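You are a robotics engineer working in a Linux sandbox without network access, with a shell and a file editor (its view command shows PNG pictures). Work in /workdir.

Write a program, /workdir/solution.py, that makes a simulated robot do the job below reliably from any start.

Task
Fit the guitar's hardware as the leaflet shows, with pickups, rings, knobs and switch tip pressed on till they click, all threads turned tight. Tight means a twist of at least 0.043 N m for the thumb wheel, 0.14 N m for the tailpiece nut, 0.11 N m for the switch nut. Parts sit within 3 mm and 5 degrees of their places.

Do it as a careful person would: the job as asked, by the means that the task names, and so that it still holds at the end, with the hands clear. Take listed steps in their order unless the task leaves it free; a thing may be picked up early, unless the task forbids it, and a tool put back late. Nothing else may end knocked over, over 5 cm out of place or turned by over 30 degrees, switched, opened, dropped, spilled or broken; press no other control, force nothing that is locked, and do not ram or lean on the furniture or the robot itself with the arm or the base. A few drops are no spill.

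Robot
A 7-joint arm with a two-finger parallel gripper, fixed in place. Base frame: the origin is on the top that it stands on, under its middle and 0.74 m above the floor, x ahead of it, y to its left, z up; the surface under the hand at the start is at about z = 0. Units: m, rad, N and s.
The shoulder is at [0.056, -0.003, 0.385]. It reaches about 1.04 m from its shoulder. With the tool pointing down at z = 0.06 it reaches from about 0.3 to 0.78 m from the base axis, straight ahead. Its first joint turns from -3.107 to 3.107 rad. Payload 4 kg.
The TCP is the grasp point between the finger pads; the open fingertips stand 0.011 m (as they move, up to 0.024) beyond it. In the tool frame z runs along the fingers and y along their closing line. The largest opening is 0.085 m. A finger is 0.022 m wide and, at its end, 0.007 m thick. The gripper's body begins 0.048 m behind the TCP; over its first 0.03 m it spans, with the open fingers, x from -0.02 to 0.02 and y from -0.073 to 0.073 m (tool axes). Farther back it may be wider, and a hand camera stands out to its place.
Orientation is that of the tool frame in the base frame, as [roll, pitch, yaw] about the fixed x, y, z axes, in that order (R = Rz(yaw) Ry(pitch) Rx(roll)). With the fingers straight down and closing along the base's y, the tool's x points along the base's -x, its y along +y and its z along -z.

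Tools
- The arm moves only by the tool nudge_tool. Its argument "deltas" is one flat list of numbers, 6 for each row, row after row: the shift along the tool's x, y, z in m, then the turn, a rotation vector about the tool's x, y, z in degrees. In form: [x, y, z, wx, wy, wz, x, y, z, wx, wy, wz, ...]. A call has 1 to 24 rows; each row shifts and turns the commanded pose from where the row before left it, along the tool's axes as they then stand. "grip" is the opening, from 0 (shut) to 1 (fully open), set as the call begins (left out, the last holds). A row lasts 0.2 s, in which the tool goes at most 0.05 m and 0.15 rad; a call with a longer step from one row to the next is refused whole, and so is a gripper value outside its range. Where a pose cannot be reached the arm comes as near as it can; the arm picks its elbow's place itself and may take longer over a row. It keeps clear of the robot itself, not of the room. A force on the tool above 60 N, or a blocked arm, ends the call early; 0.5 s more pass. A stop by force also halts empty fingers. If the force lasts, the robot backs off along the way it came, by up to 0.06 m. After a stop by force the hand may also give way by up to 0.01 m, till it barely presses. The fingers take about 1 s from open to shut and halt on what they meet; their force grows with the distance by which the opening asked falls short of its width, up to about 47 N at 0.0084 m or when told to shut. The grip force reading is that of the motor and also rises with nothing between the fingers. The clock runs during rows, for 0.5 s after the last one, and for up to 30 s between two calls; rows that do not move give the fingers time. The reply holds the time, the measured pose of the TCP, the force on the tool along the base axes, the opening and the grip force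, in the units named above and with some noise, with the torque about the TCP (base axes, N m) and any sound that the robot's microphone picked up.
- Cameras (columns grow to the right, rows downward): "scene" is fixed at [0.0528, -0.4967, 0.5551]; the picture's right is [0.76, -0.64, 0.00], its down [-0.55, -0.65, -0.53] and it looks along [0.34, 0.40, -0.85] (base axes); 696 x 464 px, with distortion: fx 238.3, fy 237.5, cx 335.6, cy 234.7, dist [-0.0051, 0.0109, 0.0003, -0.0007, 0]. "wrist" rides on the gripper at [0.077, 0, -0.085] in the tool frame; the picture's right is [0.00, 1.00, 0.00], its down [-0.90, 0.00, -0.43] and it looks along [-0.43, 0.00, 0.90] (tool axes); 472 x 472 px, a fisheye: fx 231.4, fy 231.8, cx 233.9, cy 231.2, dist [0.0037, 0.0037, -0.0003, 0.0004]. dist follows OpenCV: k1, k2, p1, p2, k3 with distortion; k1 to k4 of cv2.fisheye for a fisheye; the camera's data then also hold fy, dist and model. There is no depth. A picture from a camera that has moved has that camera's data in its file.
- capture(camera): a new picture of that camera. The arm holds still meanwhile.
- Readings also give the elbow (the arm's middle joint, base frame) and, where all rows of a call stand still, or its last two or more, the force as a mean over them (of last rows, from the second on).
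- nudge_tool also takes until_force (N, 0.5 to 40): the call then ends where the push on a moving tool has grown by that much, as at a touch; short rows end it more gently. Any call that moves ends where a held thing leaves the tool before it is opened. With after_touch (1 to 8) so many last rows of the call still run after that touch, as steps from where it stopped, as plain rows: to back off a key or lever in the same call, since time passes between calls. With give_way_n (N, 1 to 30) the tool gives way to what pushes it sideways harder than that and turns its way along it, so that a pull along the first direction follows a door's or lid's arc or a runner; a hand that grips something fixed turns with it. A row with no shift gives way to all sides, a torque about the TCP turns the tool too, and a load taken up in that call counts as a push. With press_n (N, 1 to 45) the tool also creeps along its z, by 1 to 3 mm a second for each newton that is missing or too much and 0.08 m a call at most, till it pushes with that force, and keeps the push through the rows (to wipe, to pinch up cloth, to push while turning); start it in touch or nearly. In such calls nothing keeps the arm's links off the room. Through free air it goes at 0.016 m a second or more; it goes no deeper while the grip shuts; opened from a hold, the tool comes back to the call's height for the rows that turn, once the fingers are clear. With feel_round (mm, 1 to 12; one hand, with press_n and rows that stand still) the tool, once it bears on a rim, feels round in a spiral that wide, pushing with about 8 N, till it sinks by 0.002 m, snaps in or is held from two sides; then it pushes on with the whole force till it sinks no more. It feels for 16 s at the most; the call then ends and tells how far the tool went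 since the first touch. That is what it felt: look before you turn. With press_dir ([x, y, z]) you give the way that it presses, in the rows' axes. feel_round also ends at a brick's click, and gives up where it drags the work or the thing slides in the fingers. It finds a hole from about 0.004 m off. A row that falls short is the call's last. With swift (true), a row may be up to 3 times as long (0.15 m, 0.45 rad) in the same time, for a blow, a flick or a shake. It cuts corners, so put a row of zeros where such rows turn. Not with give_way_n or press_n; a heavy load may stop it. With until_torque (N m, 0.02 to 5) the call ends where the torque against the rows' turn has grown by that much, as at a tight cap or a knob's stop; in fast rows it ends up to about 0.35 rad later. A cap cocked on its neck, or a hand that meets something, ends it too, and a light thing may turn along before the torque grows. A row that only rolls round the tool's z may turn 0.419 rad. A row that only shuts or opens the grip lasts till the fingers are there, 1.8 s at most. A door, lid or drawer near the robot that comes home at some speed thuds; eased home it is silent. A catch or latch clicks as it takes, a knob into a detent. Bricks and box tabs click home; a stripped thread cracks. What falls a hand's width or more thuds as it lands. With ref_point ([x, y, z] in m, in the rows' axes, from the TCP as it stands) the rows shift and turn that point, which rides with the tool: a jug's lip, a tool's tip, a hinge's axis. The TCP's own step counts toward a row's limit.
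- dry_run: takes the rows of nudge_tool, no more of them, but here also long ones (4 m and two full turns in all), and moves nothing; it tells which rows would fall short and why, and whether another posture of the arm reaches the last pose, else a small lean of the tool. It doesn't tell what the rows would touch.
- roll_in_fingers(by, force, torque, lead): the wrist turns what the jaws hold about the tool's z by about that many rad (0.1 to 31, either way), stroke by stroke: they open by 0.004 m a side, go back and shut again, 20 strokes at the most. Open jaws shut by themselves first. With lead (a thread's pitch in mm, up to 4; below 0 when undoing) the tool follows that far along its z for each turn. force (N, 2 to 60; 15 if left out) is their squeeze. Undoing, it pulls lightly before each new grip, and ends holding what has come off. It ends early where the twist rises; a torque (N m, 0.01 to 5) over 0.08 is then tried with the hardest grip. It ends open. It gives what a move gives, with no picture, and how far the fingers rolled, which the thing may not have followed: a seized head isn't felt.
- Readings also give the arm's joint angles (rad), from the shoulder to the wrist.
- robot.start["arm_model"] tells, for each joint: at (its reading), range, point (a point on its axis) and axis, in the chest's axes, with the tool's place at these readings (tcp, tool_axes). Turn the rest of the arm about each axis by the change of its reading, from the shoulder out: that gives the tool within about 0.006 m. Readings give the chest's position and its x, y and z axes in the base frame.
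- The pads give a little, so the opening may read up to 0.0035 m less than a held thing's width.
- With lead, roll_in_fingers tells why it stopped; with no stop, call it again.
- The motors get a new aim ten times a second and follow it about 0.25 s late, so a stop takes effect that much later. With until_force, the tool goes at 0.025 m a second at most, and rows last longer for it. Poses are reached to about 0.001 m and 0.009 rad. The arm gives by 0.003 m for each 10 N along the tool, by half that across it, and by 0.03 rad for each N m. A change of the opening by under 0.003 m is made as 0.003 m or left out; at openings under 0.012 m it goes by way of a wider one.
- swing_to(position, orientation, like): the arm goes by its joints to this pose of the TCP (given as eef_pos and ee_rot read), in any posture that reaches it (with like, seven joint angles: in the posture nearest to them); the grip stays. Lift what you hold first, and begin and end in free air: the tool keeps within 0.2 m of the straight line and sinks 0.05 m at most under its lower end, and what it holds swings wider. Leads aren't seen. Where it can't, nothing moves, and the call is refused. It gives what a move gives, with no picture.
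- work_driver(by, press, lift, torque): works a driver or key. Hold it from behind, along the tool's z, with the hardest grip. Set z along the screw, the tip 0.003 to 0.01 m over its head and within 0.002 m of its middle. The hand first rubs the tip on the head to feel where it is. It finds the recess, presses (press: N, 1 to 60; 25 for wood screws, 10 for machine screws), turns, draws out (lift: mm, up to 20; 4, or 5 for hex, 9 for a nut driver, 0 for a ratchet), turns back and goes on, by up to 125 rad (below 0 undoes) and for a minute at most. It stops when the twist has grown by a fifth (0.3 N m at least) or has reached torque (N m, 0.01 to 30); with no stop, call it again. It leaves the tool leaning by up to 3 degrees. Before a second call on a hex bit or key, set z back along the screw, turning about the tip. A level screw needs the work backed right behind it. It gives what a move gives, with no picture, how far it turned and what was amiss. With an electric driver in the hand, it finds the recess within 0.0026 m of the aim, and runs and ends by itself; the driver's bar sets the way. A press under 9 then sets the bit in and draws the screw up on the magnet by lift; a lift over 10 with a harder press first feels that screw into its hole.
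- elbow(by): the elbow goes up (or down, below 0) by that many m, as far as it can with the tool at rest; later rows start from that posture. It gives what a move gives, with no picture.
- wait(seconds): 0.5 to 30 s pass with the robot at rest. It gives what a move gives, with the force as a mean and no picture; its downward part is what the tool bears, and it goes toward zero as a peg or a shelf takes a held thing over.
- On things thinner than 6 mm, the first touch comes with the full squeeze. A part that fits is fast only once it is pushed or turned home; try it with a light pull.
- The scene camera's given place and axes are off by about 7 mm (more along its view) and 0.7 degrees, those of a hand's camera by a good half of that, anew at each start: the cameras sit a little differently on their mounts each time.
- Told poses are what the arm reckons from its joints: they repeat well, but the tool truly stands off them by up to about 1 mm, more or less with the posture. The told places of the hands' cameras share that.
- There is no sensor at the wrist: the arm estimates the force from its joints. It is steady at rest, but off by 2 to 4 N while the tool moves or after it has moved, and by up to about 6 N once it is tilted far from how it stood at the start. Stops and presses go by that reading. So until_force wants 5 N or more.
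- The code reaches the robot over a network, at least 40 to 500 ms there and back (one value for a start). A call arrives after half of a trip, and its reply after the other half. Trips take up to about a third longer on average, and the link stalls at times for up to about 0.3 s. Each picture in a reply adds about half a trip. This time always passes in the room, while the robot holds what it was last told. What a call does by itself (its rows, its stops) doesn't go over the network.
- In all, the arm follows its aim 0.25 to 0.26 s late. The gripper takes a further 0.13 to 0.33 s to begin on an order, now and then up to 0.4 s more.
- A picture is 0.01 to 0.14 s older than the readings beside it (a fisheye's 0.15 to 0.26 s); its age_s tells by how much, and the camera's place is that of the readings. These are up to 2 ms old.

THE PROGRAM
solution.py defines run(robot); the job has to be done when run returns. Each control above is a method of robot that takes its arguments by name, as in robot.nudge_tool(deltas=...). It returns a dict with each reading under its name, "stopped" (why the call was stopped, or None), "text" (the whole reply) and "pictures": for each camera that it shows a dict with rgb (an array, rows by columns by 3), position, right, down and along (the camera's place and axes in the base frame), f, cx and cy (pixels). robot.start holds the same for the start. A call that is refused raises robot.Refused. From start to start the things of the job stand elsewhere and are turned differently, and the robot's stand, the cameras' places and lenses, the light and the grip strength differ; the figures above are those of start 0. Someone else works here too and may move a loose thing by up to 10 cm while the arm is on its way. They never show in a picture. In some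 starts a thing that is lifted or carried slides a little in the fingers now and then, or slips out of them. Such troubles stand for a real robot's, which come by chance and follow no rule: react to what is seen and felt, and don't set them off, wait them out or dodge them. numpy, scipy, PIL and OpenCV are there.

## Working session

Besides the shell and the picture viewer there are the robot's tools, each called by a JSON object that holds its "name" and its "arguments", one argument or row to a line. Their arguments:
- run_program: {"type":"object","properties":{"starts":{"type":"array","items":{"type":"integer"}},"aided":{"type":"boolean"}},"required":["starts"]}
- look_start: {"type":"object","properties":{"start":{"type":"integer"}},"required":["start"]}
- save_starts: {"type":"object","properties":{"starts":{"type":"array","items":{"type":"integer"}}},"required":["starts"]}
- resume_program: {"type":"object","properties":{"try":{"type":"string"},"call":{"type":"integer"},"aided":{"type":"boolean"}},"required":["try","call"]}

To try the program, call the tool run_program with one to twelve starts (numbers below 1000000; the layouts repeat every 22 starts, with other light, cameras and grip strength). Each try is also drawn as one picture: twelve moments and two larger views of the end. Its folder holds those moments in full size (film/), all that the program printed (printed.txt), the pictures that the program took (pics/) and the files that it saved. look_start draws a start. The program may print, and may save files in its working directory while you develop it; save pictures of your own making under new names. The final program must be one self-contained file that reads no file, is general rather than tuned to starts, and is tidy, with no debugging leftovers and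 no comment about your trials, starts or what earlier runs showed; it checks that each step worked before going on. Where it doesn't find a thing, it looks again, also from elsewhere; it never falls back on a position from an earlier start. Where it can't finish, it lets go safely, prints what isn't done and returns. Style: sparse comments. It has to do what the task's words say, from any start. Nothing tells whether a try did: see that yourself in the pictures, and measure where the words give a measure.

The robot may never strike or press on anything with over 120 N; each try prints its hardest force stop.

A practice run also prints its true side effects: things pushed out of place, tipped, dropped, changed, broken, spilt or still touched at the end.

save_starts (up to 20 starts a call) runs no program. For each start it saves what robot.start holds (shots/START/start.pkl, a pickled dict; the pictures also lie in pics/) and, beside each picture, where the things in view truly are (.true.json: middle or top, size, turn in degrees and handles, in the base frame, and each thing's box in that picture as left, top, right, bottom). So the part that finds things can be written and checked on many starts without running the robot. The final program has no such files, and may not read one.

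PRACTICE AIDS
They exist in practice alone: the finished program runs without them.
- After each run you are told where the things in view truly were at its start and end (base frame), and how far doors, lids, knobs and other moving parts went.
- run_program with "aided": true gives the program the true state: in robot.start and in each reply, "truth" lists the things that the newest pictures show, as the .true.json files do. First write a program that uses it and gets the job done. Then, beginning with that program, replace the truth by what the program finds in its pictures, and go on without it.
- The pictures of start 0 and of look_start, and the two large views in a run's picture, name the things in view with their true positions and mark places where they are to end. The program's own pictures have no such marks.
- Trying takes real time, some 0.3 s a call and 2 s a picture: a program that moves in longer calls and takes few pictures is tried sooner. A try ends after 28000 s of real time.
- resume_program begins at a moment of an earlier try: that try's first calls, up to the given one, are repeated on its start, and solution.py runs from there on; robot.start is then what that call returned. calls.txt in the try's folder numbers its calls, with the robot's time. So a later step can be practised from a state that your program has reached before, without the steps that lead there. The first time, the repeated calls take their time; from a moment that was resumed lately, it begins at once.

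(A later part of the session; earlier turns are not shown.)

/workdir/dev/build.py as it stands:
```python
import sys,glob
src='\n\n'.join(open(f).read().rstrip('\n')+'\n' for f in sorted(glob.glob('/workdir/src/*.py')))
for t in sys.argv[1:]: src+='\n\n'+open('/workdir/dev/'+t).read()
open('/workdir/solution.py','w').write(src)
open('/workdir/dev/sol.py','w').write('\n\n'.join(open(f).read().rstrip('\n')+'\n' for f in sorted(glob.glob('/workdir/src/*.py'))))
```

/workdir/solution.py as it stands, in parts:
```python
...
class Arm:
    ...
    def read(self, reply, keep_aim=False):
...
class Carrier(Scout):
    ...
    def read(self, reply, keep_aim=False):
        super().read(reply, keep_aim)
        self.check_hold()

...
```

```bash
cd /workdir && cat src/a_base.py src/b_arm.py src/e_parts.py
```

```text
"""Fits the hardware of an electric guitar. Lengths are in mm, angles in rad."""
import math
from collections import namedtuple
from copy import copy
from dataclasses import dataclass, replace
from functools import cached_property, lru_cache
from itertools import product, takewhile

import cv2
import numpy as np
from scipy import ndimage
from scipy.interpolate import CubicSpline
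from scipy.optimize import least_squares
from scipy.spatial.transform import Rotation

PI = math.pi
UP = np.array([0.0, 0.0, 1.0])
FLIP = np.diag([-1.0, 1.0, -1.0])


class Trouble(Exception):
    """A step did not go as planned."""


class Refusal(Trouble):
    """A move was not begun."""


class Impasse(Trouble):
    """Trying again is of no use."""


def first(items):
    return items[0]


def vec(*values):
    return np.array(values, float)


def wrap(angle, period=2 * PI):
    return (angle + period / 2) % period - period / 2


def rotation(vector):
    return cv2.Rodrigues(np.array(vector, float))[0]


def rotvec(matrix):
    return Rotation.from_matrix(matrix).as_rotvec()


def angle_between(axes, other):
    return math.acos(np.clip(((axes * other).sum() - 1) / 2, -1, 1))


def spin(yaw):
    c, s = math.cos(yaw), math.sin(yaw)
    return np.array([[c, -s, 0], [s, c, 0], [0, 0, 1.0]])


def heading(yaw):
    return vec(math.cos(yaw), math.sin(yaw), 0)


def bearing(direction):
    return math.atan2(direction[1], direction[0])


def at_height(point, z):
    return vec(point[0], point[1], z)


def apart(a, b):
    return math.hypot(a[0] - b[0], a[1] - b[1])


def pointing(yaw, lean=0.0, tilt=0.0):
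    """Tool axes. Yaw runs from the camera to the fingers; a lean lowers the camera, a tilt one finger."""
    return spin(yaw) @ rotation([tilt, 0, 0]) @ rotation([0, -lean, 0]) @ FLIP


def attitude(axes):
    """The yaw and the lean of tool axes."""
    return bearing(axes[:, 1]) - PI / 2, math.atan2(-axes[2, 0], -axes[2, 2])


def overhang(opening):
    """How far the fingertips stand beyond the TCP."""
    return math.sqrt(57.15 ** 2 - (opening / 2 - 5.5) ** 2) - 32.9
class Chain:
    """The arm's kinematics."""

    def __init__(self, start):
        model, chest = start["arm_model"], np.array(start["chest axes"]).T
        origin = np.array(start["chest position"])
        self.at, self.limits = np.array(model["at"]), np.array(model["range"])
        self.points = (np.array(model["point"]) @ chest.T + origin) * 1000
        self.axes = np.array(model["axis"]) @ chest.T
        self.axes /= np.linalg.norm(self.axes, axis=1, keepdims=True)
        self.tcp = (chest @ np.array(model["tcp"]) + origin) * 1000
        self.tool = rotation(rotvec(chest @ np.array(model["tool_axes"]).T))
        self.shoulder = at_height(self.points[0], self.points[1][2])
        self.hand = np.linalg.norm(self.tcp - self.points[5])

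    def forward(self, joints):
        turn, shift, points, axes = np.eye(3), np.zeros(3), [], []
        for point, axis, angle in zip(self.points, self.axes, joints - self.at):
            points.append(turn @ point + shift)
            axes.append(turn @ axis)
            step = rotation(axes[-1] * angle)
            turn, shift = step @ turn, step @ (shift - points[-1]) + points[-1]
        return turn @ self.tcp + shift, turn @ self.tool, np.array(points), np.array(axes)

    def polar(self, tcp, axes):
        """The wrist's radius and bearing about the first joint, and the hand's angles."""
        wrist = tcp - self.hand * axes[:, 2] - self.shoulder
        yaw, lean = attitude(axes)
        return vec(math.hypot(*wrist[:2]), bearing(wrist), tcp[2], wrap(yaw - bearing(wrist) - PI), lean)

    def from_polar(self, radius, azimuth, z, roll, lean):
        axes = pointing(roll + azimuth + PI, lean)
        return at_height(self.shoulder + radius * heading(azimuth) + self.hand * axes[:, 2], z), axes

    def span(self, tcp, axes):
        return np.linalg.norm(tcp - self.hand * axes[:, 2] - self.shoulder)

    def posture(self, tcp, axes):
        """Joint angles with the elbow up, or None if the pose is not well within reach."""
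        if not 250 < self.span(tcp, axes) < 710:
            return None
        _, azimuth, _, roll, _ = self.polar(tcp, axes)
        joints = vec(azimuth, 0.3, 0, 1.9, 0, 0.95, roll)
        for _ in range(30):
            place, turn, points, hinges = self.forward(joints)
            error = np.r_[tcp - place, 300 * rotvec(axes @ turn.T)]
            if np.linalg.norm(error) < 0.5:
                room = np.minimum(joints - self.limits[:, 0], self.limits[:, 1] - joints)
                fine = (room > [0.3, 0.1, 0, 0.01, 1.5, 0.1, 0.15]).all() and joints[5] > 0.2
                return joints if fine and abs(roll) < 2.9 else None
            jacobian = np.r_[np.cross(hinges, place - points).T, 300 * hinges.T]
            jacobian[:, 2] = 0
            step = jacobian.T @ np.linalg.solve(jacobian @ jacobian.T + 10 * np.eye(6), error)
            joints = joints + step * min(1, 0.5 / np.abs(step).max())
        return None


class Arm:
    """Moves the tool to poses in the base frame and keeps its latest readings."""

    STILL = [0.0] * 6

    def __init__(self, robot):
        self.robot, self.chain = robot, Chain(robot.start)
        self.mount, self.gains, self.clicked = np.zeros(6), np.ones(3), False
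        self.read(robot.start)

    def read(self, reply, keep_aim=False):
        self.text, self.stopped = reply.get("text", ""), reply.get("stopped")
        self.tcp = np.array(reply["eef_pos"]) * 1000
        self.axes = Rotation.from_euler("xyz", reply["ee_rot"]).as_matrix()
        self.opening, self.force = reply["opening"] * 1000, np.array(reply["contact_force"])
        self.joints, self.squeeze = np.array(reply["joint angles"]), reply["finger_force"]
        self.clicked |= any(sound in self.text for sound in ("snap", "click"))
        if not keep_aim:
            self.aim = self.tcp, self.axes

    def call(self, name, keep_aim=False, **arguments):
        try:
            self.read(getattr(self.robot, name)(**arguments), keep_aim)
        except self.robot.Refused as refusal:
            raise Refusal(f"{name} was refused: {refusal}") from None

    def send(self, rows, **options):
        self.call("nudge_tool", deltas=[float(value) for row in rows for value in row], **options)

    def is_at(self, tcp, axes, reach=4.0, turn=0.04):
        return np.linalg.norm(self.tcp - tcp) < reach and angle_between(self.axes, axes) < turn

    def rows(self, goal, goal_axes, step):
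        (tcp, axes), rows = self.aim, []
        turn = rotvec(axes.T @ goal_axes)
        count = math.ceil(max(1, np.linalg.norm(goal - tcp) / step, np.linalg.norm(turn) / 0.145))
        for _ in range(min(count, 22)):
            rows.append([*(axes.T @ (goal - self.aim[0]) / count / 1000), *np.degrees(turn / count)])
            tcp, axes = tcp + (goal - self.aim[0]) / count, axes @ rotation(turn / count)
        return rows, (tcp, axes), count <= 22

    def move(self, tcp, axes=None, step=45, rest=0, slack=4.0, **options):
        """A straight move. Returns False if it ended at a touch that was asked for."""
        axes, last = self.aim[1] if axes is None else axes, False
        while not last:
            rows, end, last = self.rows(tcp, axes, step)
            self.send(rows + [self.STILL] * rest, **options)
            if self.stopped and "until_force" in options:
                return False
            if self.stopped or not self.is_at(*end, slack, slack / 100):
                raise Trouble(f"the hand fell short ({self.stopped})")
            self.aim = end
        return True

    def swing(self, tcp, axes, joints):
        orientation = Rotation.from_matrix(axes).as_euler("xyz")
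        self.call("swing_to", position=(tcp / 1000).tolist(), orientation=orientation.tolist(),
                  like=joints.tolist())
        if self.stopped or not self.is_at(tcp, axes):
            raise Trouble(f"the swing fell short ({self.stopped})")
        self.aim = tcp, axes

    def settle(self, tcp, axes):
        """Goes to a pose and takes out what the joints' friction leaves."""
        self.move(tcp, axes, step=20, rest=2)
        for _ in range(4):
            if apart(self.tcp, tcp) < 0.5 and self.is_at(tcp, axes, 0.9, 0.01):
                break
            self.aim = self.tcp, self.axes
            self.move(tcp, axes, rest=2)
        self.aim = self.tcp, self.axes

    def lower(self, z, step=2.0):
        """Goes straight down to this height, or until the hand meets something."""
        return self.move(at_height(self.aim[0], z), step=step, slack=6, until_force=6)

    def lift(self, height):
        """Goes straight up, whatever the hand was last told."""
        goal = self.tcp[2] + height
        for _ in range(3):
            self.aim = self.tcp, self.axes
            self.send(self.rows(at_height(self.tcp, goal), self.axes, 8)[0])
            if not self.stopped:
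                break

    def push(self, force, **options):
        self.send([self.STILL] * 4, press_n=force, press_dir=(-self.axes[2]).tolist(), **options)

    def grip(self, opening):
        aim = self.aim
        self.send([self.STILL], grip=float(np.clip(opening / 85, 0, 1)))
        self.aim = aim

    def look(self):
        self.call("wait", keep_aim=True, seconds=0.5)
        picture = self.robot.capture(camera="wrist")["pictures"]["wrist"]
        return View(picture, self.opening, self.mount, self.gains)
PAD = 11.0  # half of a finger's width


@dataclass(frozen=True)
class Kind:
    """A kind of part. Catch, rest and home are heights of its underside over the guitar's top."""

    name: str
    size: tuple
    hold: float  # the fingertips' height over its underside
    catch: float  # where it stops if it misses its seat
    rest: float
    home: float
    straddle: float = 0.0  # the opening at which the fingertips meet its top
    thread: float = 0.0  # rad from rest to home
    twist: float = 0.0  # N m, with a margin
    squeeze: float = 9.0
    two_faced: bool = False  # looks the same upside down

    @property
    def round(self):
        return self.size[0] == self.size[1]

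    @property
    def slender(self):
        return self.size[1] > 4 * self.size[0]

    @property
    def engaged(self):
        return max(self.rest, self.catch - 3)

    @property
    def clicks(self):
        return self.home < self.rest and not self.thread


WHEEL = Kind("thumb wheel", (19, 19, 6), -2.3, 22, 6.8, 3.8, straddle=10, thread=25, twist=0.1, two_faced=True)
TAILPIECE = Kind("tailpiece", (18, 102, 12), 3, 19.5, -0.2, -0.2, two_faced=True)
CAP = Kind("tailpiece nut", (20, 20, 13), 1.5, 19.5, 17.3, 12.3, thread=37.5, twist=0.2)
BRIDGE = Kind("bridge", (14, 88, 12), 2, 22, 9.8, 9.8)
SILVER_PICKUP = Kind("silver pickup", (38, 70, 26), 16, 0, -12.2, -13.8)
BLACK_PICKUP = replace(SILVER_PICKUP, name="black pickup")
RING = Kind("pickup ring", (47, 90, 8), 4, 12, 0.8, -0.2, straddle=75, squeeze=3.5, two_faced=True)
PLATE = Kind("switch plate", (36, 36, 4), -1, 12, -0.2, -0.2, straddle=17, two_faced=True)
SWITCH_NUT = Kind("switch nut", (21, 21, 8), 1.5, 27.5, 13.8, 3.8, straddle=15, thread=37.5, twist=0.17,
                  two_faced=True)
TIP = Kind("switch tip", (12, 12, 19), 4, 27.5, 19, 18)
GOLD_KNOB = Kind("gold knob", (25, 25, 16), 3, 12.5, 2.8, 1.8)
BLACK_KNOB = replace(GOLD_KNOB, name="black knob")
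RAIL = Kind("parts rail", (45, 200, 8), 0, 0, 0, 0)

# The leaflet's steps, with their places in the guitar's frame.
Job = namedtuple("Job", "kind x y")
JOBS = [Job(WHEEL, 37, 150), Job(WHEEL, -37, 150), Job(TAILPIECE, 0, 202),
        Job(CAP, 41, 202), Job(CAP, -41, 202), Job(BRIDGE, 0, 150),
        Job(SILVER_PICKUP, 0, 0), Job(BLACK_PICKUP, 0, 96), Job(RING, 0, 0), Job(RING, 0, 96),
        Job(PLATE, 80, -48), Job(SWITCH_NUT, 80, -48), Job(TIP, 80, -48),
        Job(GOLD_KNOB, -88, 82), Job(GOLD_KNOB, -107.5, 138),
        Job(BLACK_KNOB, -114, 196), Job(BLACK_KNOB, -92, 252)]


def prism(place, yaw, size, top, corner=0.0, bottom=-50.0, run=0.0):
    """An upright solid with rounded corners; its -x face recedes by run for each mm of height."""
    return place[0], place[1], yaw, size[0] / 2, size[1] / 2, corner, bottom, top, run


def cylinder(place, diameter, top):
    return prism(place, 0, (diameter, diameter), top, diameter / 2)


@dataclass(eq=False)
class Part:
    """The axes run across it, along it, and to the side that is up when it is fitted."""

    kind: Kind
    centre: np.ndarray
    axes: np.ndarray
    score: float = 1.0
    tumbled: bool = False  # it may lie any way up

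    @property
    def tilt(self):
        return math.acos(np.clip(self.axes[2, 2], -1, 1))

    @property
    def upright(self):
        return self.tilt < 0.1

    @property
    def flat(self):
        return abs(self.axes[2, 2]) > 0.995

    def extent(self, direction):
        """Half of its size along a direction."""
        shares = np.abs(direction @ self.axes) * self.kind.size / 2
        return math.hypot(*shares[:2]) + shares[2] if self.kind.round else shares.sum()

    @property
    def bottom(self):
        return self.centre[2] - self.extent(UP)

    def corners(self):
        return self.centre + vec(*product((-0.5, 0, 0.5), repeat=3)) * self.kind.size @ self.axes.T

    def solid(self):
        yaw = bearing(self.axes[:, 2 if self.kind.round else int(abs(self.axes[2, 1]) < 0.9)])
        size = 2 * self.extent(heading(yaw)), 2 * self.extent(heading(yaw + PI / 2))
        corner = min(size) / 2 if self.kind.round and self.flat else 0
        return prism(self.centre, yaw, size, self.centre[2] + self.extent(UP), corner)

    def settled(self, support):
        """How it would come to rest on a level support."""
        down, size = -self.axes[2], vec(*self.kind.size)
        faces = np.diag(np.where(down < 0, -1.0, 1.0))
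        if self.kind.round:
            faces[:2] = heading(bearing(down)), np.zeros(3)
        normal, foot = self.axes @ faces[np.argmax(faces @ down / size)], self.axes @ (size / 2 @ faces)
        turn = rotation(heading(bearing(normal) + PI / 2) * math.acos(np.clip(-normal[2], -1, 1)))
        part = replace(self, axes=turn @ self.axes)
        part.centre = at_height(self.centre + foot - turn @ foot, support + part.extent(UP))
        return part


def seated(job, guitar, height, yaw=PI / 2):
    """The job's part on the guitar with its underside at this height."""
    centre = guitar.place(job.x, job.y, TOP + height + job.kind.size[2] / 2)
    return Part(job.kind, centre, spin(guitar.pose[2] + yaw))


class Grasp(namedtuple("Grasp", "offset turn width")):
    """A part's centre and axes in the tool's frame, and the width between the fingers."""

    @classmethod
    def of(cls, part, tcp, axes, width):
        return cls(axes.T @ (part.centre - tcp), axes.T @ part.axes, width)

    def pose(self, part):
        axes = part.axes @ self.turn.T
        return part.centre - axes @ self.offset, axes


def grip_pose(point, axes, width, low):
    """The tool's pose that grips a width at a point with the fingers' lowest corner at height low."""
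    lean, drop = attitude(axes)[1], min(point[2] - low, 10)
    inset = min(PAD, max(drop, 1) / (2 * abs(math.sin(lean)) + 1e-9))
    depth = (drop - inset * abs(math.sin(lean))) / math.cos(lean)
    return point - axes @ vec(math.copysign(PAD - inset, lean), 0, overhang(width) - depth), axes


def handles(part, odd):
    """How the fingers may close on a part: cost, directions, point, width, and the part as they turn it."""
    kind, (across, along, up) = part.kind, part.axes.T
    if kind.round and part.flat:
        yield 0, [heading(yaw) for yaw in np.arange(24) * PI / 12], part.centre, kind.size[0], part
        return
    lines = [(0, heading(bearing(up) + PI / 2) if kind.round else across, kind.size[0], 0, 0)]
    if odd and not kind.round:
        lines += [(0, along, kind.size[1], 0, 0), (0, up, kind.size[2], 0, 0)]
        lines += [(cost, across, kind.size[0], sign * offset, sign * skew)
                  for cost, offset, skew in ((2, 22, 0), (3, kind.size[1] / 2 - 5, 0), (3, 0, 0.4)) for sign in (1, -1)]
    for (cost, axis, width, offset, skew), sign in product(lines, (1, -1)):
        if abs(axis[2]) < 0.6 and width < 75:
            turn = spin(skew) @ rotation(heading(bearing(axis) + PI / 2) * math.asin(axis[2]))
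            yield cost, [sign * turn @ axis], part.centre + offset * along, width, replace(part, axes=turn @ part.axes)


def set_downs(kind, grasp):
    """The costs, leans and sideways tilts at which to set a held part down, those that leave it upright first."""
    options = []
    for lean, tilt in product(np.arange(-1.05, 0.86, 0.05), (0, 0.85, -0.85, 1, -1) if kind.slender else [0]):
        part = Part(kind, np.zeros(3), pointing(0, lean, tilt) @ grasp.turn)
        rest = part.settled(0)
        cost = 8 * (1 - rest.axes[2, 2]) + 7 * angle_between(part.axes, rest.axes) + abs(lean) + 2 * abs(tilt)
        options.append((cost, lean, tilt))
    return sorted(options)
```

```bash
cd /workdir && cat src/h_pilot.py src/i_scout.py src/f_room.py
```

```text
CARRY = 125.0


def both_ways(*values):
    return [0.0] + [sign * value for value in values for sign in (1, -1)]


class Pilot(Arm):
    """Chooses poses and ways that keep the hand clear of the room."""

    def __init__(self, robot):
        super().__init__(robot)
        self.room, self.load, self.shunned = Room(self.chain.shoulder), None, []

    def inward(self, point):
        return bearing(self.chain.shoulder - point)

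    def effort(self, tcp, axes):
        """How awkward a pose is, with the way up from it."""
        _, azimuth, _, roll, lean = self.chain.polar(tcp, axes)
        near, far = sorted(self.chain.span(at_height(tcp, z), axes) for z in (tcp[2], max(tcp[2], CARRY)))
        if near < 252 or far > 705 or abs(roll) > 2.85 or azimuth > 2:
            return math.inf
        failures = sum(apart(tcp, place) < 15 and angle_between(axes, turn) < 0.2 for place, turn in self.shunned)
        cramped = max(0, 262 - near, far - 690) / 20 + 5 * max(0, azimuth - 1.35)
        return 5 * abs(lean) + 0.15 * roll ** 2 + cramped + 1.5 * failures

    def easiest(self, poses, opening, solids, least=1.5):
        """The cost of the easiest pose that is in reach and clear, and that pose or None."""
        best = math.inf, None
        for effort, pose in sorted(((self.effort(*pose), pose) for pose in poses), key=first):
            if effort >= best[0]:
                break
            room = clearance(solids, *pose, opening)
            cost = effort + (max(0, 10 - room) / 5) ** 2
            if room >= least and cost < best[0] and all(
                    self.chain.posture(at_height(pose[0], z), pose[1]) is not None
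                    for z in {pose[0][2], max(pose[0][2], CARRY)}):
                best = cost, pose
        return best

    def route(self, tcp, axes):
        """Poses with their postures that lead from over the hand to over a goal."""
        solids = self.room.solids()
        for detour, height, split in product((False, True), (CARRY, 160, 230, 310), (1, 3)):
            ends = [(at_height(place, max(place[2], height)), turn) for place, turn in (self.aim, (tcp, axes))]
            stops, poses = [self.chain.polar(*end) for end in ends], ends[:1]
            if detour:
                stops[1:1] = [vec(330, *stop[1:4], 0) for stop in stops]
            for start, end in zip(stops, stops[1:]):
                legs = split * (1 + int(np.abs(end - start)[[1, 3]].max() / 1.7))
                poses += [self.chain.from_polar(*state) for state in np.linspace(start, end, legs + 1)[1:]]
            poses[-1] = ends[1]
            postures = [self.chain.posture(*pose) for pose in poses]
            if poses[0][0][2] < self.aim[0][2] + 10 or postures[0] is None:
                postures[0] = self.joints
            if any(posture is None for posture in postures):
                continue
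            way = [joints for a, b in zip(postures, postures[1:]) for joints in np.linspace(a, b, 4 + 20 // split)]
            if all(clearance(solids, *self.chain.forward(joints)[:2], self.opening, self.load) > 5
                   for joints in way[1:]):
                return poses, postures
        raise Refusal("there is no clear way")

    def travel(self, tcp, axes):
        """Goes up, across and gently down. A pose that it does not get to is shunned from then on."""
        self.shunned.append((tcp, axes))
        poses, postures = self.route(tcp, axes)
        if poses[0][0][2] > self.aim[0][2] + 2:
            self.move(poses[0][0], step=20)
        for pose, posture in zip(poses[1:], postures[1:]):
            self.swing(*pose, posture)
        if tcp[2] < self.aim[0][2] - 1 and not self.move(tcp, step=10, until_force=12):
            raise Trouble("something is in the hand's way")
        self.shunned.pop()

    def look_from(self, eye, target, yaws=None):
        """A view of the target with the camera at the eye, or None if there is none to be had."""
        poses = []
        for yaw, lean in product(yaws or self.inward(eye) + vec(*both_ways(0.5, 1, 1.5, 2, 2.5)),
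                                 both_ways(0.12, 0.25, 0.4, 0.55)):
            axes = pointing(yaw, lean)
            x, y, z = axes.T @ (target - eye)
            if -0.25 < math.atan2(-x, z) < 0.33 and abs(y) < 0.9 * z:
                poses.append((eye - axes @ CAMERA, axes))
        _, pose = self.easiest([pose for pose in poses if pose[0][2] > 58], self.opening, self.room.solids(), 9)
        if pose is None:
            return None
        try:
            self.travel(*pose)
        except Refusal:
            return None
        return self.look()

    def look_round(self, target, count, distances, slopes):
        """Views of the target from several sides."""
        solids, views = self.room.screens(), []
        eyes = [(i + j, target + distance * (math.sin(slope) * heading(side) + math.cos(slope) * UP))
                for (i, distance), (j, slope) in product(enumerate(distances), enumerate(slopes))
                for side in self.inward(target) + PI / 2 + np.arange(12) * PI / 6]
        eyes = [(rank + 100 * hidden(solids, eye, target[None])[0], eye) for rank, eye in eyes]

        def cost(option):
            return option[0] + sum(4 * max(0, math.cos(bearing(option[1] - target) - bearing(view.place - target)) + 0.5)
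                                   for view in views)

        while eyes and len(views) < count:
            eyes.sort(key=cost)
            views += filter(None, [self.look_from(eyes.pop(0)[1], target)])
        return views
# The part of the table round the guitar that is searched, in the table's frame.
AREA = (-400, 300), (-600, 560)


class Scout(Pilot):
    """Finds the guitar and the parts."""

    astray = None  # a part that is not where it was thought to be

    def find_guitar(self):
        views = []
        for azimuths in ((-0.7, 0, 0.7), (1.2, 0.35, -0.35, -1.2)):
            for azimuth in azimuths:
                self.travel(at_height(self.chain.shoulder + 250 * heading(azimuth), 380), pointing(azimuth + PI))
                views.append(self.look())
            gains = white_balance(views)
            self.gains = self.gains * gains
            for view in views:
                view.rgb *= gains
            pose = spot_guitar(views)
            if pose is not None:
                return pose, views
        raise Trouble("the guitar was not found")

    def calibrate(self):
        """Finds the guitar, and from its cavities how the camera sits on the hand."""
        pose, views = self.find_guitar()
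        room = self.room
        guitar = room.guitar = Guitar(pose)
        room.frame = pose
        room.walls = [prism(room.place(0, AREA[1][0] - 530), pose[2], (3000, 1000), 2000)]
        room.stand_ups = [prism(room.place(172 + 500, 0), pose[2], (1000, 3000), 2000, run=STAND_UP[0] / STAND_UP[2])]
        close = []
        for turn, x, y in ((PI, 80, 48), (PI / 2, 40, 25), (0.5, -15, 60), (-PI / 2, 40, 95)):
            for z in (300, 205):
                close += filter(None, [self.look_from(guitar.place(x, y, z), guitar.place(x, y),
                                                      [pose[2] + turn + extra for extra in both_ways(0.3, 0.6)])])
        if len(close) < 4 or guitar.fit(close, self.mount, (16, 8, 4, 2)) < 0.5:
            raise Trouble("the guitar's cavities were not seen well")
        for view in views:
            view.remount(self.mount)
        guitar.trace_edge(close + views)
        room.frame = guitar.pose

    def register(self):
        """Measures the guitar's pose anew."""
        guitar = self.room.guitar
        self.grip(85)
        for least in (0.65, 0.5):
            views = list(filter(None, (self.look_from(guitar.place(x, y, 290), guitar.place(x, y))
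                                       for x, y in ((50, 10), (0, 110), (50, 210)))))
            if guitar.fit(views, reaches=(25, 12, 5, 2)) > least:
                return
            guitar.pose = self.find_guitar()[0]
        raise Trouble("the guitar's edges were not seen well")

    def check_guitar(self, job):
        """Makes sure that the job's place is where it is thought to be."""
        guitar = self.room.guitar
        pose, place = guitar.pose, guitar.place(job.x, job.y)
        self.grip(85)
        view = self.look_from(guitar.place(45, 90, 300), guitar.place(45, 90))
        if view and guitar.fit([view], reaches=(5, 2)) > 0.5 and apart(guitar.place(job.x, job.y), place) < 1.3:
            guitar.pose = pose
        else:
            self.register()

    def survey(self, shift=0.0, missing=None):
        """Looks over the whole area, and under the neck, and notes what lies there."""
        self.grip(85)
        room, place, rows = self.room, self.room.place, np.arange(-520 + shift, 520, 165)
        shots = [((x - shift / 2, y, 310), (x, y, 0))
                 for x, way in ((125, -1), (-85, 1), (-280, -1)) for y in rows[::way]]
        shots += [((x, y + shift / 2, 170), (0, y, 0)) for x, y in ((-150, -400), (-150, -200), (130, -200), (130, -400))]
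        views = list(filter(None, (self.look_from(place(*eye), place(*target)) for eye, target in shots)))
        if not views:
            raise Trouble("the table could not be looked over")
        stand_ups = find_stand_ups(views, room.frame)
        if len(stand_ups) == 2:
            room.stand_ups = stand_ups
        if room.rail is None:
            room.rail = next((rail for rail in best_first(find_parts(views, room, [RAIL], AREA)) if rail.score > 0.25), None)
        kinds = dict.fromkeys(BLACK_PICKUP if job.kind is SILVER_PICKUP else job.kind
                              for job in JOBS if job not in room.fitted)
        room.doubts = []
        self.note(replace(part, tumbled=part.kind is missing) for part in find_parts(views, room, kinds, AREA))
        if missing:
            self.note(replace(part, tumbled=True) for part in find_stray(views, room, missing, AREA, True))

    def search(self):
        """Looks round the place where a part went astray."""
        self.grip(85)
        room, lost = self.room, self.astray
        target = at_height(lost.centre, room.supports(lost.centre)[-1] + 15)
        views = self.look_round(target, 4, (270, 330, 400), (0.3, 0.5, 0.15))
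        box = [(middle - 140, middle + 140) for middle in unplaced(room.frame, target)[:2]]
        self.note(replace(part, tumbled=lost.tumbled or apart(part.centre, target) < 15)
                  for part in find_stray(views, room, lost.kind, box, lost.tumbled))
        self.astray = None

    def note(self, found):
        """Keeps the parts that are sure, and as many likely ones as are still wanted."""
        room = self.room
        wanted = [job.kind for job in JOBS if job not in room.fitted]
        lookalikes = np.array(room.stand_ups + room.neck()[-1:])
        found = [part for part in found if part.score > 0.17 and gaps(part.centre[None], lookalikes).min() > 0
                 and not any(part.kind is doubt.kind and clash(part, doubt) for doubt in room.doubts)]
        parts, room.loose = best_first(found + room.loose), []
        for part in parts:
            if part.kind in wanted and distinct([part], room.loose):
                wanted.remove(part.kind)
                room.loose.append(part)
        room.loose += distinct([part for part in parts if part.score > 0.4 and part.bottom < 30], room.loose)

    def inspect(self, guess):
        """Measures a part from close by. Returns it, or None if it is not there."""
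        self.grip(85)
        room = self.room
        views = self.look_round(guess.centre, 3 + guess.tumbled, (175, 215, 270), (0.33, 0.55, 0.8))
        part = measure(guess, views, room)
        room.loose.remove(guess)
        if part and part.kind is guess.kind:
            part.score = 1.0
            room.loose = distinct([part] + room.loose)
            return part
        room.doubts.append(guess)
        self.note(filter(None, [part]))
        self.astray = guess
        return None
CAMERA = vec(77, 0, -85)
STAND_UP = (193, 420, 265)  # the leaflet and the plan, each on its sloping stand


def block(x, y, z, step, margin):
    """Rows of (x, y, z, margin) on the faces of a box."""
    lines = [np.linspace(*ends, math.ceil(abs(ends[1] - ends[0]) / step) + 1) for ends in (x, y, z)]
    points = np.stack(np.meshgrid(*lines), -1).reshape(-1, 3)
    points = points[(points[..., None] == vec(x, y, z)).any((1, 2))]
    return np.c_[points, np.full(len(points), margin)]


@lru_cache(None)
def hand_shape(opening):
    """The gripper, its camera and the wrist as points with margins, in the tool's frame."""
    y, tip = opening / 2, overhang(opening)
    half = np.vstack([block((-PAD, PAD), (y, y + 7), (tip - 10, tip), 3.7, 0),
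                      block((-PAD, PAD), (y, y + 11.5), (tip - 22, tip - 16), 5.5, 0),
                      block((-PAD, PAD), (y, y + 15), (tip - 38, tip - 28), 7.5, 0.5),
                      block((-13, 13), (y + 3, y + 31), (tip - 58, tip - 46), 9, 2),
                      block((-18, 18), (y + 1, y + 12), (-60, tip - 40), 9, 2),
                      block((-18, 18), (12, max(60, y + 28)), (-87, -58), 12, 3),
                      block((-28, 28), (0, 40), (-140, -65), 14, 4),
                      block((42, 100), (0, 20), (-120, -72), 14, 4),
                      block((-62, -40), (0, 20), (-145, -95), 20, 5),
                      block((45, 80), (0, 42), (-195, -160), 20, 6)])
    wrist = [(0, 0, z, 49) for z in range(-345, -150, 30)]
    return np.vstack([half, half * [1, -1, 1, 1], wrist])


def gaps(points, solids):
    """The level distance from each point to each solid's side, below zero within it."""
    x, y, yaw, half_x, half_y, corner, _, _, run = solids.T
    dx, dy = points[:, :1] - x, points[:, 1:2] - y
    along, across = dx * np.cos(yaw) + dy * np.sin(yaw), dy * np.cos(yaw) - dx * np.sin(yaw)
    along = np.maximum(along, run * points[:, 2:3] - along) - half_x + corner
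    across = np.abs(across) - half_y + corner
    return (np.hypot(np.maximum(along, 0), np.maximum(across, 0))
            + np.minimum(np.maximum(along, across), 0) - corner)


def clearance(solids, tcp, axes, opening, load=None):
    """The least level gap, up to 15 mm, between the hand and whatever stands as high as it."""
    shape = hand_shape(round(opening))
    shape = shape if load is None else np.vstack([shape, load])
    points, margins = tcp + shape[:, :3] @ axes.T, shape[:, 3]
    points[:, 2] -= margins + 0.4
    if points[:, 2].min() < 0:
        return -1.0
    solids = solids[solids[:, 7] > points[:, 2].min()]
    solids = solids[gaps(at_height(tcp, 0)[None], solids)[0] < 140 + 350 * math.hypot(*axes[:2, 2])]
    level = points[:, 2:] < solids[:, 7]
    low = level.any(1)
    return np.where(level[low], gaps(points[low], solids) - margins[low, None], 15).min(initial=15)


def way_out(part, solids):
    """The lift and then the shift, or None, that bring a part out from under anything."""
    corners = part.corners()
    roofs = solids[(solids[:, 6] > part.centre[2]) & (gaps(corners, solids).min(0) < 3)]
    lift = min(32, roofs[:, 6].min(initial=999) - corners[:, 2].max() - 5)
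    solids = solids[solids[:, 7] > part.bottom + lift - 2]
    for distance in (0, 12, 24, 40):
        shifts = [distance * heading(side) for side in np.arange(12) * PI / 6]
        room, shift = max(((gaps(corners + shift, solids).min(), shift) for shift in shifts), key=first)
        if room > 3:
            return lift, shift
    return lift, None


def hidden(solids, eye, points):
    """Which points a solid hides from the eye."""
    blocked = np.zeros(len(points), bool)
    if len(points):
        middle = points.mean(0)
        way = middle + np.linspace(0, 1, 8)[:, None] * (eye - middle)
        solids = solids[gaps(way, solids).min(0) < np.linalg.norm(points - middle, axis=1).max() + 25]
    for z in np.geomspace(12, eye[2], 24):
        cut = solids[(solids[:, 6] <= z) & (z <= solids[:, 7])]
        if len(cut):
            share = (z - points[:, 2:]) / (eye[2] - points[:, 2:])
            blocked |= (share[:, 0] > 0) & (gaps(points + share * (eye - points), cut) < 0).any(1)
    return blocked


class Room:
    """What stands on the table, as far as it is known. The table's frame is where the guitar lay at first."""

    def __init__(self, shoulder):
        self.guitar, self.frame, self.rail, self.stand_ups, self.walls = None, None, None, [], []
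        self.loose, self.doubts, self.fitted = [], [], []
        self.mount = [prism((15, 45), 0, (215, 350), 101, bottom=70), cylinder((0, 0), 230, 70),
                      cylinder(shoulder, 110, 450), cylinder((-58, 172), 70, 1500)]

    def place(self, x, y, z=0.0):
        return placed(self.frame, vec(x, y, z))

    def on_guitar(self, x, y, size, top, corner=0.0, bottom=-50.0):
        return prism(self.guitar.place(x, y), self.guitar.pose[2], size, top, corner, bottom)

    def neck(self):
        shaft = [self.on_guitar(0, -85.5 - 109 * i, (55 - 2.7 * i, 109), 55.5, bottom=32) for i in range(4)]
        return shaft + [self.on_guitar(0, -533, (124, 140), 59, bottom=24)]

    def body(self):
        """The body as blocks round its cavities."""
        blocks = [(-2, 210, (298, 188), 75), (78, -40, (100, 122), 25), (0, 48, (150, 56), 0), (0, -46, (150, 52), 0),
                  (-75, 60, (78, 266), 20), (75, 60, (78, 266), 20), (-90, 150, (96, 140), 35), (86, 150, (96, 140), 35)]
        return ([self.on_guitar(x, y, size, TOP, corner) for x, y, size, corner in blocks]
                + [self.on_guitar(0, 60, (220, 260), TOP + SILVER_PICKUP.home, 25)])

    def screens(self):
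        """The large solids, which may hide a part."""
        return np.array(self.mount + self.stand_ups + self.neck() + self.body())

    def fitted_parts(self):
        return [seated(job, self.guitar, job.kind.home) for job in self.fitted]

    def shelves(self):
        """The solids that a part may lie on."""
        solids = [prism(self.place(0, 110), self.frame[2], (335, 455), 3)] + self.body() + self.neck()
        if self.rail is not None:
            solids += [self.rail.solid()]
            solids += [cylinder(self.rail.centre + y * self.rail.axes[:, 1], 13, 16) for y in (-75, -25, 25, 75)]
        return solids + [part.solid() for part in self.fitted_parts()]

    def supports(self, place):
        """The heights at which a part at this place may lie, from low to high."""
        solids = np.array(self.shelves())
        depths = -gaps(at_height(place, 0)[None], solids)[0]
        floor = solids[(depths > 12) & (solids[:, 6] < 0), 7].max(initial=0)
        return sorted({floor, *solids[(depths > -4) & (solids[:, 7] > floor), 7]})

    def solids(self, without=None):
        solids = self.mount + self.walls + self.stand_ups
        if self.guitar is not None:
            solids += self.shelves() + [part.solid() for part in self.loose if part is not without]
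            solids += [cylinder(self.guitar.place(job.x, job.y), 6, TOP + job.kind.catch)
                       for job in JOBS if job.kind.round and job.kind is not PLATE]
        return np.array(solids)

    def turned(self, turn):
        """The room as it would be with the guitar turned by this much from how it lay at first."""
        room = copy(self)
        room.guitar = copy(self.guitar)
        pivot, yaw = self.guitar.place(0, PIVOT), self.frame[2] + turn
        room.guitar.pose = vec(*(pivot - PIVOT * heading(yaw + PI / 2))[:2], yaw)
        return room

    def is_crowded(self):
        """Whether the guitar comes too near to another thing on the table."""
        others = np.array(self.mount + self.stand_ups + [
            part.solid() for part in self.loose + [self.rail] if part and part.bottom < 30])
        rim = [(x, y, 0) for x, y in OUTLINE] + list(product((-28, 28), range(-460, -80, 15), [29]))
        rim = placed(self.guitar.pose, vec(*rim, *product((-62, 0, 62), range(-600, -460, 15), [22])))
        return ((gaps(rim, others) < 5) & (rim[:, 2:] < others[:, 7])).any()
```

```bash
cd /workdir
rm -rf tmp/src_044; cp -r src tmp/src_044; python dev/build.py t_log.py t_opt.py t_drop.py && python -c "
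import ast;ast.parse(open('solution.py').read())" && wc solution.py && df -h . | tail -1 && du -sh runs
```

```text
  2045  12305 101140 solution.py
/dev/vda        252G  5.2G   76G   7% /
3.8G	runs
```

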